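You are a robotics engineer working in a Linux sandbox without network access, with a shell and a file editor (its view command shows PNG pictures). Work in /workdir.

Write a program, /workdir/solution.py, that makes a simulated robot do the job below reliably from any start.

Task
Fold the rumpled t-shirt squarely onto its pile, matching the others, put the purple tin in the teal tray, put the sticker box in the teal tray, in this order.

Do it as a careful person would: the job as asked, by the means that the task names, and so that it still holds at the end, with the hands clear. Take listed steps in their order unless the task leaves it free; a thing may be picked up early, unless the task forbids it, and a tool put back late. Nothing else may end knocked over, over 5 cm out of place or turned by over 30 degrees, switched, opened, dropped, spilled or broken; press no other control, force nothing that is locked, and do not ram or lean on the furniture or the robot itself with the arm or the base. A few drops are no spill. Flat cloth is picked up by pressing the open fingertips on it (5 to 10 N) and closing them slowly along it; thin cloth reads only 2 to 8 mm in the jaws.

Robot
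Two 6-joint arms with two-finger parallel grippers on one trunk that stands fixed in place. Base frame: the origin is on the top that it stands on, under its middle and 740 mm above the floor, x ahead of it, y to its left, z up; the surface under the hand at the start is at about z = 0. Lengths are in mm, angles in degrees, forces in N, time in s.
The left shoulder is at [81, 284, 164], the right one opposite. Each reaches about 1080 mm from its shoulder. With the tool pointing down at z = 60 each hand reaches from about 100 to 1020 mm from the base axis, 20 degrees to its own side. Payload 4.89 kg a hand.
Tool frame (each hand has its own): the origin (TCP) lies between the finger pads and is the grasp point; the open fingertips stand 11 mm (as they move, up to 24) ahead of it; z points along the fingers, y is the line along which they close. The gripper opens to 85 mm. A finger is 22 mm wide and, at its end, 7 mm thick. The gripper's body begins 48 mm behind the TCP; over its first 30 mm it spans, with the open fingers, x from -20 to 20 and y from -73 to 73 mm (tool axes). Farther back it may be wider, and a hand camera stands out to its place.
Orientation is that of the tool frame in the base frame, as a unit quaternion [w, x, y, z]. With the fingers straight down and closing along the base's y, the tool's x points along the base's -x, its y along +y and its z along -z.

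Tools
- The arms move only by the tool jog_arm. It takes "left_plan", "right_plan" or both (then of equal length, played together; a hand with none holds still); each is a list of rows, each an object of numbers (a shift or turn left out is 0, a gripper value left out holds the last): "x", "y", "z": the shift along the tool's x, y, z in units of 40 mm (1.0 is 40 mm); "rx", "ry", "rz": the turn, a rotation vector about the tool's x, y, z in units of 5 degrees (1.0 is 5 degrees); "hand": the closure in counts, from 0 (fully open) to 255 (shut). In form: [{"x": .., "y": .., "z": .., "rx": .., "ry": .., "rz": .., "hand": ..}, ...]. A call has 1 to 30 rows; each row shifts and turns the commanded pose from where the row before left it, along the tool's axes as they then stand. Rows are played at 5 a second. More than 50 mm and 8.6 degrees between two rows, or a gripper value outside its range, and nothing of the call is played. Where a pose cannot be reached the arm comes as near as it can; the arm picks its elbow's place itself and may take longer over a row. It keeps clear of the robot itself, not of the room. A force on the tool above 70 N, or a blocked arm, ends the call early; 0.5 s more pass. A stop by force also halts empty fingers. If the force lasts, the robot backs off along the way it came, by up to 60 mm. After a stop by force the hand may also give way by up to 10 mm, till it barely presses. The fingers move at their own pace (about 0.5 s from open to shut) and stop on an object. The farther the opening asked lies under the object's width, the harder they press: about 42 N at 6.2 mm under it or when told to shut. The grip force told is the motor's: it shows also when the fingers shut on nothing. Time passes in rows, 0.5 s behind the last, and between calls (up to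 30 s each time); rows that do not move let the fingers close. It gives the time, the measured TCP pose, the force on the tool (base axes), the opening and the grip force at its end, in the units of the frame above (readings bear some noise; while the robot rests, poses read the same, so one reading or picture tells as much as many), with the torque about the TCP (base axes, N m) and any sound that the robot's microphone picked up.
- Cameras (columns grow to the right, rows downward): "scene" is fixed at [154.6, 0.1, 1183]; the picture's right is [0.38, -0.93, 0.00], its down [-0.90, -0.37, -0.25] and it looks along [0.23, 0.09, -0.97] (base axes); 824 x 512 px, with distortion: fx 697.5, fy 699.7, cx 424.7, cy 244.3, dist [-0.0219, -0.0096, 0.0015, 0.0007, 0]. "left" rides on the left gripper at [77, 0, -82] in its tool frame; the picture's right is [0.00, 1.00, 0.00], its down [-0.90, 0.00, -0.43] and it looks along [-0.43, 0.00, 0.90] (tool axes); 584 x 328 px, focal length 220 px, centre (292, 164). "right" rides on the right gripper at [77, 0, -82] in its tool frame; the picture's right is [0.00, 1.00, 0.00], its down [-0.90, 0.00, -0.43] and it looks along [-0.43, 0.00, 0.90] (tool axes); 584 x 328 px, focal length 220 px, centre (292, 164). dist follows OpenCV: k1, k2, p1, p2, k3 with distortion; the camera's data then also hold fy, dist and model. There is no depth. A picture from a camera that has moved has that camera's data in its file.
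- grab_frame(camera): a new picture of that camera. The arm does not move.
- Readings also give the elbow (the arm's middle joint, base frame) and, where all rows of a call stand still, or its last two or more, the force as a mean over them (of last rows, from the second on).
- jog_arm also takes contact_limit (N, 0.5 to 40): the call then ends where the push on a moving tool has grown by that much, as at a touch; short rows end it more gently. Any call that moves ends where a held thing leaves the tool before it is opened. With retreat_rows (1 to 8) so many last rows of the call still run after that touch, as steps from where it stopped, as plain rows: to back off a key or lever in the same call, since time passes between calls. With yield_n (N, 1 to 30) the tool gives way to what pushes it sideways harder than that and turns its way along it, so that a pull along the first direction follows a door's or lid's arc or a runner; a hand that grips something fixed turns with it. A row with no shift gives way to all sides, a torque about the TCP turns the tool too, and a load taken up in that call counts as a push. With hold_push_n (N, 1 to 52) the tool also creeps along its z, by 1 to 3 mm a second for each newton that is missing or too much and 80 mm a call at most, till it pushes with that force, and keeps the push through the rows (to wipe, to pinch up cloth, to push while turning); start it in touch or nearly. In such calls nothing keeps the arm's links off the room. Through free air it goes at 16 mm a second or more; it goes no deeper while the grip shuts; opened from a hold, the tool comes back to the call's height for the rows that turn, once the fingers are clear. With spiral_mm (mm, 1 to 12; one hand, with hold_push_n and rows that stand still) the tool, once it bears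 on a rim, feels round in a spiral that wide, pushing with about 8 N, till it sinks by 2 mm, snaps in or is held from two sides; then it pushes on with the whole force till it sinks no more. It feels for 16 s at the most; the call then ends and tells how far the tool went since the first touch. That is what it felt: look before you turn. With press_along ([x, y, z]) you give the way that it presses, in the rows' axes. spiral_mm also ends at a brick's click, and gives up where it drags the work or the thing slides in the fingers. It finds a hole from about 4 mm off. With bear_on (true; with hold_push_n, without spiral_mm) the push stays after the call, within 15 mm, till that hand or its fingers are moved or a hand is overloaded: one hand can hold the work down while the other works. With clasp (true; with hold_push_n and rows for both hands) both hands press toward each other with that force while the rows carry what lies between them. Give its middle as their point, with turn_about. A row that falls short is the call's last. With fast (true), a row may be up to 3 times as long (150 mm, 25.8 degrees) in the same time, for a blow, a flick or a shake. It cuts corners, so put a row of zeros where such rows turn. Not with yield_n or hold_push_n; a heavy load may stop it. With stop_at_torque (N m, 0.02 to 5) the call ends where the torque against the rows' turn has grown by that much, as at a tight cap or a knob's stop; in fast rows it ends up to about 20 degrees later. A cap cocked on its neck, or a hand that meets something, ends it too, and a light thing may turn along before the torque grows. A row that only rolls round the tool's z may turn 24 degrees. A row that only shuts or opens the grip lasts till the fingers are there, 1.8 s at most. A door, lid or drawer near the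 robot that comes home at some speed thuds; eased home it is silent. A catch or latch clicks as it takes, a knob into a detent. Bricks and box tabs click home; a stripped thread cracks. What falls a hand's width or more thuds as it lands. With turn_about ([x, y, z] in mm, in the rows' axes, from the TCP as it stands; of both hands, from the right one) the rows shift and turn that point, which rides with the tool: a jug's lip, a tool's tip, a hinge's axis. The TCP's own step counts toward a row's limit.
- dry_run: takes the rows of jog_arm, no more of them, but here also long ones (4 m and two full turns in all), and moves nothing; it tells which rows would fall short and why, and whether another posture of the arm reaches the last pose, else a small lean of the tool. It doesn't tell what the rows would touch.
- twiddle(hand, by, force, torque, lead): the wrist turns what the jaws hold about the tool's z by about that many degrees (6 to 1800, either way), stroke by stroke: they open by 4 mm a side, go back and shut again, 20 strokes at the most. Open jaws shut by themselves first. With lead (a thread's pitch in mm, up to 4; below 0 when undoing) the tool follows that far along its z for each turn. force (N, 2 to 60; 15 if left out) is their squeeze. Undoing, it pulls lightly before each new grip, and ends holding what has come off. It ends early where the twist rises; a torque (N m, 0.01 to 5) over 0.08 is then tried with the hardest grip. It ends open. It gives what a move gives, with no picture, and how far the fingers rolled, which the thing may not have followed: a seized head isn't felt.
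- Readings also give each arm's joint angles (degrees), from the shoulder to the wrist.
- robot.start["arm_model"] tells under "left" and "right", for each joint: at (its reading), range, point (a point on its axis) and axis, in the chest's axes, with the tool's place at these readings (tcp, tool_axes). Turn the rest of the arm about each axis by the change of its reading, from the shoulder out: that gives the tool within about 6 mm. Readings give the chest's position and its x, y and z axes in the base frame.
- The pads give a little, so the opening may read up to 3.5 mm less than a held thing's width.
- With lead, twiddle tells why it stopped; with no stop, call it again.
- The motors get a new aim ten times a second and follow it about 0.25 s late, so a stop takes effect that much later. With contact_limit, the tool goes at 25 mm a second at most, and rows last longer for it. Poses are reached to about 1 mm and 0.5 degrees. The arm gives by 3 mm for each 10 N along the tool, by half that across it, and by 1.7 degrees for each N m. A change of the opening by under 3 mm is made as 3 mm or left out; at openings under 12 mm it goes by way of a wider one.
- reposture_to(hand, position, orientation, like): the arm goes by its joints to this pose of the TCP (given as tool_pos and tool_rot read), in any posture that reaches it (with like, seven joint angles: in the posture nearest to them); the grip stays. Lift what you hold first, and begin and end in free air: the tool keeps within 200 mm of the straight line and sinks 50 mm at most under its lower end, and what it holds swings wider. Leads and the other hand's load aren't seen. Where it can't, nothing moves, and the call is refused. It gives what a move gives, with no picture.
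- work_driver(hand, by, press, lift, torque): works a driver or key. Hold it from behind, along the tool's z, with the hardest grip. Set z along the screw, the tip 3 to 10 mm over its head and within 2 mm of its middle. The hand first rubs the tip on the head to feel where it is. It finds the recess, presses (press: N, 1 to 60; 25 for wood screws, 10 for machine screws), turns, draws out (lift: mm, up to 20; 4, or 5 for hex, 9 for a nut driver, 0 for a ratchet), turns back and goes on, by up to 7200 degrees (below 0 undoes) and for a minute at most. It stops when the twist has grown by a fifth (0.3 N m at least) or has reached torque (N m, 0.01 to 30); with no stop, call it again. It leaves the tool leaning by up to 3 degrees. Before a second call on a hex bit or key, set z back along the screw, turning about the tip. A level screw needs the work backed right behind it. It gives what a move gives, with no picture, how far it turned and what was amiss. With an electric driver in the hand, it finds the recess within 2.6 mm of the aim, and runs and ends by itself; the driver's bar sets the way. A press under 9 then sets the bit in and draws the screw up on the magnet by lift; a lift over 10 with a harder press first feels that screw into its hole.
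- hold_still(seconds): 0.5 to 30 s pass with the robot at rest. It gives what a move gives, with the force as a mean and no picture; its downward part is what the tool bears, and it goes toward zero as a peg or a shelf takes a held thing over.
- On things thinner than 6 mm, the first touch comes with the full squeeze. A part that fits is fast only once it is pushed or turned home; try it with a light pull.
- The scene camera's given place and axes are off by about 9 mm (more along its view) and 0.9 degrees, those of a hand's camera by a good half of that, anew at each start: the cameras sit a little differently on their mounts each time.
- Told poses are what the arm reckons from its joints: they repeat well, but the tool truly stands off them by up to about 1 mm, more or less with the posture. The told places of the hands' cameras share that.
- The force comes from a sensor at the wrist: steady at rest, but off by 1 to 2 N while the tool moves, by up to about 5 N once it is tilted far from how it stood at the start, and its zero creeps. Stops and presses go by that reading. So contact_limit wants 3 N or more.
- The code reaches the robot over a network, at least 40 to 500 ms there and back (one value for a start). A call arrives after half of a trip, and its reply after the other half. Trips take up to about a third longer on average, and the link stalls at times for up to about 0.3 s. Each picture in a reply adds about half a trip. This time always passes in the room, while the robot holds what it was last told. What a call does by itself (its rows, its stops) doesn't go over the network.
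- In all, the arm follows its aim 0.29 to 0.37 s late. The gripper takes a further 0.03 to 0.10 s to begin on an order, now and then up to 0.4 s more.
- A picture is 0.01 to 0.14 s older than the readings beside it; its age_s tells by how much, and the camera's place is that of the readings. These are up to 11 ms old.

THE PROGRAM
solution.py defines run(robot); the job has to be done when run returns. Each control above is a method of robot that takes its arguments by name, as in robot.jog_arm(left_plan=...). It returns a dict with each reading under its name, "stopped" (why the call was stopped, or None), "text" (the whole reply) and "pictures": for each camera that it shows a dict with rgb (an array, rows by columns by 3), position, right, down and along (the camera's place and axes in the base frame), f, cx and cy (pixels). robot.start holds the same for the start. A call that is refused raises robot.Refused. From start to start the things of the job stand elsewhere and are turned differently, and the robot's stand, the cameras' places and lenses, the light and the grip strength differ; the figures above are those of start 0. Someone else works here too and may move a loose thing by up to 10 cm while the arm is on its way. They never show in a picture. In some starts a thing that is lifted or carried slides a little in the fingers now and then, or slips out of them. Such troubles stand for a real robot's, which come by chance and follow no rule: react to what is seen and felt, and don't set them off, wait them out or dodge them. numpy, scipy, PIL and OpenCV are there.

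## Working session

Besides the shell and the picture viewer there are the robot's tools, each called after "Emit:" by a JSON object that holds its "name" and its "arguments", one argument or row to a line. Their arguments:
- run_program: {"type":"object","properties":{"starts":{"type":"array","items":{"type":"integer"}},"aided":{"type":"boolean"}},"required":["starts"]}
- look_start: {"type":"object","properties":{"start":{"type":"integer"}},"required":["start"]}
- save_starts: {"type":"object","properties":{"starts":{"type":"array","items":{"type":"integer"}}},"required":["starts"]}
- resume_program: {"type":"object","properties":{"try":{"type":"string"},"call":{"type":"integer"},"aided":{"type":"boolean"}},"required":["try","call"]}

Start 0 reads:
clock: 0.0
left_tool_pos: [560.2, 363.2, 274.9]
left_tool_rot: [0.0, 0.0, 1.0, 0.0]
left_contact_force: [0.0, 0.0, 0.0]
left_ft_torque: [0.0, 0.0, 0.0]
left_finger_gap: 85.2
left_gripper_force: 0.1
left_joint angles: [-8.9, 0.0, 0.0, 100.6, 100.6, 90.0, -8.9]
left_elbow: [61.0, 412.9, 589.2]
right_tool_pos: [583.2, -152.8, 289.4]
right_tool_rot: [0.0, 0.0, 1.0, 0.0]
right_contact_force: [0.0, 0.0, 0.0]
right_ft_torque: [0.0, 0.0, 0.0]
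right_finger_gap: 85.2
right_gripper_force: 0.0
right_joint angles: [13.9, 11.3, 0.0, 85.9, 97.2, 90.0, 13.9]
right_elbow: [139.2, -393.2, 580.9]
chest position: [-0.1, 0.2, 164.0]
chest axes: [[1.0, 0.0, 0.0], [0.0, 1.0, 0.0], [0.0, 0.0, 1.0]]
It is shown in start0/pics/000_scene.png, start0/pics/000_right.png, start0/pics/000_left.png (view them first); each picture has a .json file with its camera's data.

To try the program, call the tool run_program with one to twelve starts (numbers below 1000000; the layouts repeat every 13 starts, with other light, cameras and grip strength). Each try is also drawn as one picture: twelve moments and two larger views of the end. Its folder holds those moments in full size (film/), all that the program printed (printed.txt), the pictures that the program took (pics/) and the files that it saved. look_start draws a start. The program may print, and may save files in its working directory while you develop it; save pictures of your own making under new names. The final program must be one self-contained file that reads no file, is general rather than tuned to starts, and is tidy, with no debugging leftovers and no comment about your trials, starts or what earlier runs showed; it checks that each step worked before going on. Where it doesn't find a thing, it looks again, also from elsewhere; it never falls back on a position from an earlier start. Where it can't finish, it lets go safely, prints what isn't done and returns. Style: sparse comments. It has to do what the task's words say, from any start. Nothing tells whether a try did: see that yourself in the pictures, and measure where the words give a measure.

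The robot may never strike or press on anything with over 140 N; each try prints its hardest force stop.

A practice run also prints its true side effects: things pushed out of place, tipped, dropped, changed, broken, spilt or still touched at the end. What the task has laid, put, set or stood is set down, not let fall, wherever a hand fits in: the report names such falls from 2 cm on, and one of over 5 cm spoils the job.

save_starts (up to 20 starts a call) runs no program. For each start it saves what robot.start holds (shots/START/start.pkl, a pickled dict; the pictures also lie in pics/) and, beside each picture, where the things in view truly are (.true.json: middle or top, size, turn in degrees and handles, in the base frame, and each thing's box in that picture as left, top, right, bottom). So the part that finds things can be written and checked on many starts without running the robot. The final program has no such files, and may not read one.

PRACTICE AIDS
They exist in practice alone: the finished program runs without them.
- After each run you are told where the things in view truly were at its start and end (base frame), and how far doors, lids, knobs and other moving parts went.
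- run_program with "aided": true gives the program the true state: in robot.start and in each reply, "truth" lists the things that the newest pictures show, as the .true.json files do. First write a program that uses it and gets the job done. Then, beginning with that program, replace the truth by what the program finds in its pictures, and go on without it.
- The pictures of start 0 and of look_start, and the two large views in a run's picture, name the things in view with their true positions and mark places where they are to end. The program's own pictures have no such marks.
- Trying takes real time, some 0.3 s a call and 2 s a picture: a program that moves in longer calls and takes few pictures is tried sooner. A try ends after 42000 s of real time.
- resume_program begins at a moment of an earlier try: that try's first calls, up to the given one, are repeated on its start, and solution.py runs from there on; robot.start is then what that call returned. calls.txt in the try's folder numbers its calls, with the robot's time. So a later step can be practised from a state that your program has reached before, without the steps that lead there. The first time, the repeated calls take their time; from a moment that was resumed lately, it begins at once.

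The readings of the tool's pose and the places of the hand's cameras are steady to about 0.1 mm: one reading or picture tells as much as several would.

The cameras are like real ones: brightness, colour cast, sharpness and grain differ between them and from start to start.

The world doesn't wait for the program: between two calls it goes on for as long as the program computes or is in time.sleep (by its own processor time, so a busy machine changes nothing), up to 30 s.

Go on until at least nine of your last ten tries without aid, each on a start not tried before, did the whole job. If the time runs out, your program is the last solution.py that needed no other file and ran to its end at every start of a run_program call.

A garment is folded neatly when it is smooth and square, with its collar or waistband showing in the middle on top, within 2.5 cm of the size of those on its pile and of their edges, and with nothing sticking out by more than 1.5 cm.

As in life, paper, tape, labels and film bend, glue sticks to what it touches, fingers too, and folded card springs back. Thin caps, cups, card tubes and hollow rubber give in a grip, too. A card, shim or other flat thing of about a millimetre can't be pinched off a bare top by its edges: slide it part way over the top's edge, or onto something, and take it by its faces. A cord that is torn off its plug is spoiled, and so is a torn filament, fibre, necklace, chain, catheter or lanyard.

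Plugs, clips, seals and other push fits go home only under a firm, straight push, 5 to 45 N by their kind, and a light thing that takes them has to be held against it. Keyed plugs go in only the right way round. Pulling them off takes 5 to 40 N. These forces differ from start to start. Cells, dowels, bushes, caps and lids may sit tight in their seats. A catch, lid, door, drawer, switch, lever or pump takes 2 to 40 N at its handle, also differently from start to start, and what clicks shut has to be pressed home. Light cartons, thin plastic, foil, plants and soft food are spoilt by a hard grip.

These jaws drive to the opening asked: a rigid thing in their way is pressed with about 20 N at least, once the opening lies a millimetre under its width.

```bash
cd /workdir; ls -laR . | head -50; cat start0/pics/*.json; nproc; free -g; python3 -c "import numpy, scipy, cv2, PIL; print(numpy.__version__, scipy.__version__, cv2.__version__, PIL.__version__)"; pip list 2>/dev/null
```

```text
.:
total 16
drwxr-xr-x  4 agent agent 4096 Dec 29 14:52 .
drwxr-xr-x 22 root  root  4096 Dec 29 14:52 ..
drwxr-xr-x  2 agent agent 4096 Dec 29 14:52 pics
drwxr-xr-x  3 agent agent 4096 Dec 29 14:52 start0

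./pics:
total 8
drwxr-xr-x 2 agent agent 4096 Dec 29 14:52 .
drwxr-xr-x 4 agent agent 4096 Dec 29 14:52 ..

./start0:
total 12
drwxr-xr-x 3 agent agent 4096 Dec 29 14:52 .
drwxr-xr-x 4 agent agent 4096 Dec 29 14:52 ..
drwxr-xr-x 2 agent agent 4096 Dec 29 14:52 pics

./start0/pics:
total 1076
drwxr-xr-x 2 agent agent   4096 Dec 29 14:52 .
drwxr-xr-x 3 agent agent   4096 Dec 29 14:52 ..
-rw-r--r-- 1 agent agent    192 Jan  1  1970 000_left.json
-rw-r--r-- 1 agent agent 249508 Jan  1  1970 000_left.png
-rw-r--r-- 1 agent agent    194 Jan  1  1970 000_right.json
-rw-r--r-- 1 agent agent 243542 Jan  1  1970 000_right.png
-rw-r--r-- 1 agent agent    271 Jan  1  1970 000_scene.json
-rw-r--r-- 1 agent agent 583325 Jan  1  1970 000_scene.png
{"position": [484.1, 363.0, 356.0], "right": [-0.0009, 1.0, -0.0025], "down": [0.903, 0.0019, 0.4296], "along": [0.4296, -0.0019, -0.903], "f": 220.3, "cx": 292.0, "cy": 164.0, "age_s": 0.091}{"position": [505.0, -152.8, 371.0], "right": [0.0001, 1.0, -0.0029], "down": [0.9029, 0.0012, 0.4298], "along": [0.4298, -0.0026, -0.9029], "f": 220.3, "cx": 292.0, "cy": 164.0, "age_s": 0.103}{"position": [154.6, 0.1, 1183.0], "right": [0.3791, -0.9254, 0.0], "down": [-0.8968, -0.3674, -0.2466], "along": [0.2282, 0.0935, -0.9691], "f": 697.5, "cx": 424.7, "cy": 244.3, "fy": 699.7, "dist": [-0.0219, -0.0096, 0.0015, 0.0007, 0], "model": "radial", "age_s": 0.1}2
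               total        used        free      shared  buff/cache   available
Mem:               3           0           3           0           0           3
Swap:              0           0           0
2.3.5 1.16.1 4.12.0 12.3.0
```

View /workdir/start0/pics/000_scene.png

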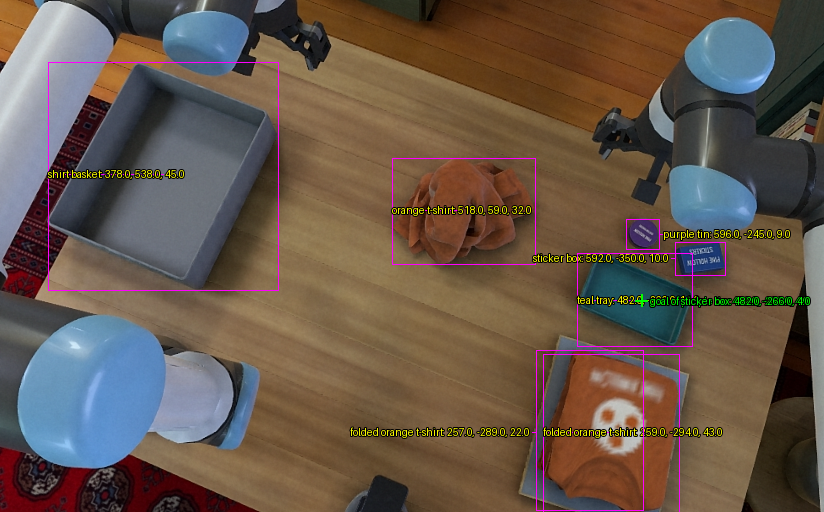

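View /workdir/start0/pics/000_left.png

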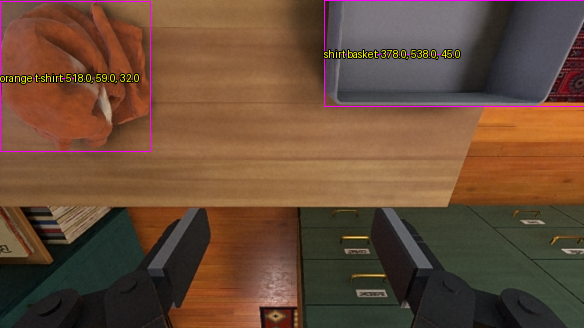

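View /workdir/start0/pics/000_right.png

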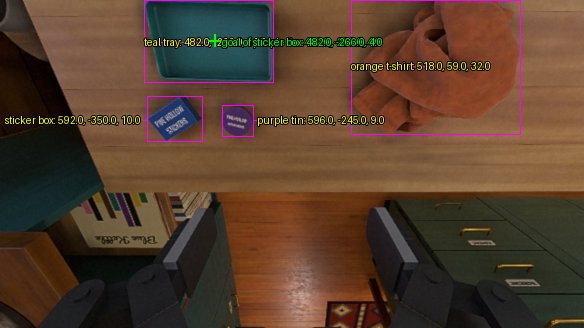

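Emit:
{"name": "save_starts", "arguments": {
  "starts": [0,1,2,3,4,5,6,7,8,9,10,11,12,13,14,15,16,17,18,19]
}}

```text
shots/0: start.pkl, pics/000_scene.true.json, pics/000_right.true.json, pics/000_left.true.json
shots/1: start.pkl, pics/000_scene.true.json, pics/000_right.true.json, pics/000_left.true.json
shots/2: start.pkl, pics/000_scene.true.json, pics/000_right.true.json, pics/000_left.true.json
shots/3: start.pkl, pics/000_scene.true.json, pics/000_right.true.json, pics/000_left.true.json
shots/4: start.pkl, pics/000_scene.true.json, pics/000_right.true.json, pics/000_left.true.json
shots/5: start.pkl, pics/000_scene.true.json, pics/000_right.true.json, pics/000_left.true.json
shots/6: start.pkl, pics/000_scene.true.json, pics/000_right.true.json, pics/000_left.true.json
shots/7: start.pkl, pics/000_scene.true.json, pics/000_right.true.json, pics/000_left.true.json
shots/8: start.pkl, pics/000_scene.true.json, pics/000_right.true.json, pics/000_left.true.json
shots/9: start.pkl, pics/000_scene.true.json, pics/000_right.true.json, pics/000_left.true.json
shots/10: start.pkl, pics/000_scene.true.json, pics/000_right.true.json, pics/000_left.true.json
shots/11: start.pkl, pics/000_scene.true.json, pics/000_right.true.json, pics/000_left.true.json
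shots/12: start.pkl, pics/000_scene.true.json, pics/000_right.true.json, pics/000_left.true.json
shots/13: start.pkl, pics/000_scene.true.json, pics/000_right.true.json, pics/000_left.true.json
shots/14: start.pkl, pics/000_scene.true.json, pics/000_right.true.json, pics/000_left.true.json
shots/15: start.pkl, pics/000_scene.true.json, pics/000_right.true.json, pics/000_left.true.json
shots/16: start.pkl, pics/000_scene.true.json, pics/000_right.true.json, pics/000_left.true.json
shots/17: start.pkl, pics/000_scene.true.json, pics/000_right.true.json, pics/000_left.true.json
shots/18: start.pkl, pics/000_scene.true.json, pics/000_right.true.json, pics/000_left.true.json
shots/19: start.pkl, pics/000_scene.true.json, pics/000_right.true.json, pics/000_left.true.json
```

```bash
cd /workdir; ls shots/0/pics; cat shots/0/pics/000_scene.true.json; echo; python3 -c "
import pickle
d=pickle.load(open('shots/0/start.pkl','rb'))
for k,v in d.items():
    if k=='pictures':
        for c,p in v.items(): print(c,{a:(b if a!='rgb' else b.shape) for a,b in p.items()})
    else: print(k,v)
"
python3 -c "
from PIL import Image
import pickle
for g in range(3):
    W=Image.new('RGB',(824*2,512*3))
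    for i in range(6):
        d=pickle.load(open(f'shots/{g*6+i}/start.pkl','rb'))
        W.paste(Image.fromarray(d['pictures']['scene']['rgb']),((i%2)*824,(i//2)*512))
    W.save(f'pics/ov{g}.png')
"
```

```text
000_left.json
000_left.png
000_left.true.json
000_right.json
000_right.png
000_right.true.json
000_scene.json
000_scene.png
000_scene.true.json
{"time_s": 0.0, "things": [{"name": "orange t-shirt", "centre": [518.0, 59.0, 32.0], "corners": [[417.0, 110.0, 4.0], [566.0, -58.0, 8.0], [616.0, 15.0, 2.0], [447.0, 159.0, 4.0]], "top_z": 111.0, "own_corners": [[439.0, 55.0, 1.0], [511.0, 64.0, 1.0], [567.0, -39.0, 1.0], [463.0, 136.0, 1.0]], "lies_open": 0.2, "neck": [602.0, 37.0, 5.0], "box": [392, 158, 535, 264]}, {"name": "purple tin", "centre": [596.0, -245.0, 9.0], "size": [50.0, 50.0, 18.0], "yaw": 76.0, "tilt": 0, "foot_top_z": [0.0, 18.0], "box": [626, 219, 659, 249]}, {"name": "tee tray", "top": [482.0, -266.0, 4.0], "size": [164.0, 94.0], "yaw": 88.0}, {"name": "sticker box", "centre": [592.0, -350.0, 10.0], "size": [70.0, 45.0, 20.0], "yaw": 119.0, "tilt": 0, "foot_top_z": [0.0, 20.0], "box": [675, 242, 725, 275]}, {"name": "teal tray", "centre": [482.0, -266.0, 11.0], "size": [170.0, 100.0, 22.0], "yaw": 88.0, "tilt": 0, "foot_top_z": [0.0, 22.0], "box": [577, 253, 692, 346]}, {"name": "shirt basket", "centre": [378.0, 538.0, 45.0], "size": [310.0, 250.0, 90.0], "yaw": 180.0, "tilt": 0, "foot_top_z": [0.0, 90.0], "box": [48, 62, 278, 290]}, {"name": "folded orange t-shirt", "centre": [259.0, -294.0, 43.0], "size": [189.0, 229.0, 21.0], "yaw": 96.0, "tilt": 0, "foot_top_z": [33.0, 54.0], "box": [543, 354, 679, 516]}, {"name": "folded orange t-shirt", "centre": [257.0, -289.0, 22.0], "size": [189.0, 229.0, 21.0], "yaw": 93.0, "tilt": 0, "foot_top_z": [10.0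, 34.0], "box": [536, 350, 643, 510]}]}
stopped None
text clock: 0.0
left_tool_pos: [560.2, 363.2, 274.9]
left_tool_rot: [0.0, 0.0, 1.0, 0.0]
left_contact_force: [0.0, 0.0, 0.0]
left_ft_torque: [0.0, 0.0, 0.0]
left_finger_gap: 85.2
left_gripper_force: 0.1
left_joint angles: [-8.9, 0.0, 0.0, 100.6, 100.6, 90.0, -8.9]
left_elbow: [61.0, 412.9, 589.2]
right_tool_pos: [583.2, -152.8, 289.4]
right_tool_rot: [0.0, 0.0, 1.0, 0.0]
right_contact_force: [0.0, 0.0, 0.0]
right_ft_torque: [0.0, 0.0, 0.0]
right_finger_gap: 85.2
right_gripper_force: 0.0
right_joint angles: [13.9, 11.3, 0.0, 85.9, 97.2, 90.0, 13.9]
right_elbow: [139.2, -393.2, 580.9]
chest position: [-0.1, 0.2, 164.0]
chest axes: [[1.0, 0.0, 0.0], [0.0, 1.0, 0.0], [0.0, 0.0, 1.0]]
clock 0.0
left_tool_pos [560.2, 363.2, 274.9]
left_tool_rot [0.0, 0.0, 1.0, 0.0]
left_contact_force [0.0, 0.0, 0.0]
left_ft_torque [0.0, 0.0, 0.0]
left_finger_gap 85.2
left_gripper_force 0.1
left_joint angles [-8.9, 0.0, 0.0, 100.6, 100.6, 90.0, -8.9]
left_elbow [61.0, 412.9, 589.2]
right_tool_pos [583.2, -152.8, 289.4]
right_tool_rot [0.0, 0.0, 1.0, 0.0]
right_contact_force [0.0, 0.0, 0.0]
right_ft_torque [0.0, 0.0, 0.0]
right_finger_gap 85.2
right_gripper_force 0.0
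right_joint angles [13.9, 11.3, 0.0, 85.9, 97.2, 90.0, 13.9]
right_elbow [139.2, -393.2, 580.9]
chest position [-0.1, 0.2, 164.0]
chest axes [[1.0, 0.0, 0.0], [0.0, 1.0, 0.0], [0.0, 0.0, 1.0]]
scene {'position': array([1.546e+02, 1.000e-01, 1.183e+03]), 'right': array([ 0.3791, -0.9254,  0.    ]), 'down': array([-0.8968, -0.3674, -0.2466]), 'along': array([ 0.2282,  0.0935, -0.9691]), 'f': 697.5, 'cx': 424.7, 'cy': 244.3, 'fy': 699.7, 'dist': array([-0.0219, -0.0096,  0.0015,  0.0007,  0.    ]), 'model': 'radial', 'age_s': 0.1, 'rgb': (512, 824, 3)}
right {'position': array([ 505. , -152.8,  371. ]), 'right': array([ 1.0e-04,  1.0e+00, -2.9e-03]), 'down': array([0.9029, 0.0012, 0.4298]), 'along': array([ 0.4298, -0.0026, -0.9029]), 'f': 220.3, 'cx': 292.0, 'cy': 164.0, 'age_s': 0.103, 'rgb': (328, 584, 3)}
left {'position': array([484.1, 363. , 356. ]), 'right': array([-9.0e-04,  1.0e+00, -2.5e-03]), 'down': array([0.903 , 0.0019, 0.4296]), 'along': array([ 0.4296, -0.0019, -0.903 ]), 'f': 220.3, 'cx': 292.0, 'cy': 164.0, 'age_s': 0.091, 'rgb': (328, 584, 3)}
arm_model {'left': {'at': [-8.95, 0.0, 0.0, 100.6, 100.57, 90.01, -8.9], 'range': [[-170.0, 170.0], [-95.0, 112.0], [0.0, 0.0], [2.0, 164.0], [-66.0, 273.0], [-170.0, 170.0], [-175.0, 175.0]], 'point': [[60.0, 420.0, 0.0], [81.5, 283.7, 0.0], [81.5, 283.7, 0.0], [61.0, 413.1, 425.0], [441.7, 473.0, 353.0], [461.4, 347.5, 353.0], [560.2, 363.1, 252.9]], 'axis': [[0.0, 0.0, -1.0], [-0.1555, 0.9878, 0.0], [0.0, 0.0, 0.0], [-0.1555, 0.9878, 0.0], [0.1555, -0.9878, 0.0], [0.9878, 0.1555, -0.0004], [0.0004, -0.0001, 1.0]], 'slides': [False, False, False, False, False, False, False], 'tcp': [560.1, 363.1, 110.9], 'tool_axes': [[-1.0, -0.0007, 0.0004], [-0.0007, 1.0, 0.0001], [-0.0004, 0.0001, -1.0]]}, 'right': {'at': [13.9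, 11.29, 0.0, 85.93, 97.21, 90.02, 13.9], 'range': [[-170.0, 170.0], [-95.0, 112.0], [0.0, 0.0], [2.0, 164.0], [-66.0, 273.0], [-170.0, 170.0], [-175.0, 175.0]], 'point': [[60.0, -420.0, 0.0], [26.8, -286.0, 0.0], [26.8, -286.0, 0.0], [139.1, -393.2, 416.8], [516.6, -299.8, 367.5], [486.1, -176.5, 367.5], [583.2, -152.5, 267.5]], 'axis': [[0.0, 0.0, 1.0], [-0.2402, 0.9707, 0.0], [0.0, 0.0, 0.0], [-0.2402, 0.9707, 0.0], [0.2402, -0.9707, 0.0], [-0.9707, -0.2402, 0.0002], [-0.0001, -0.0004, -1.0]], 'slides': [False, False, False, False, False, False, False], 'tcp': [583.1, -152.6, 125.5], 'tool_axes': [[-1.0, 0.0001, 0.0001], [0.0001, 1.0, -0.0004], [-0.0001, -0.0004, -1.0]]}}
```

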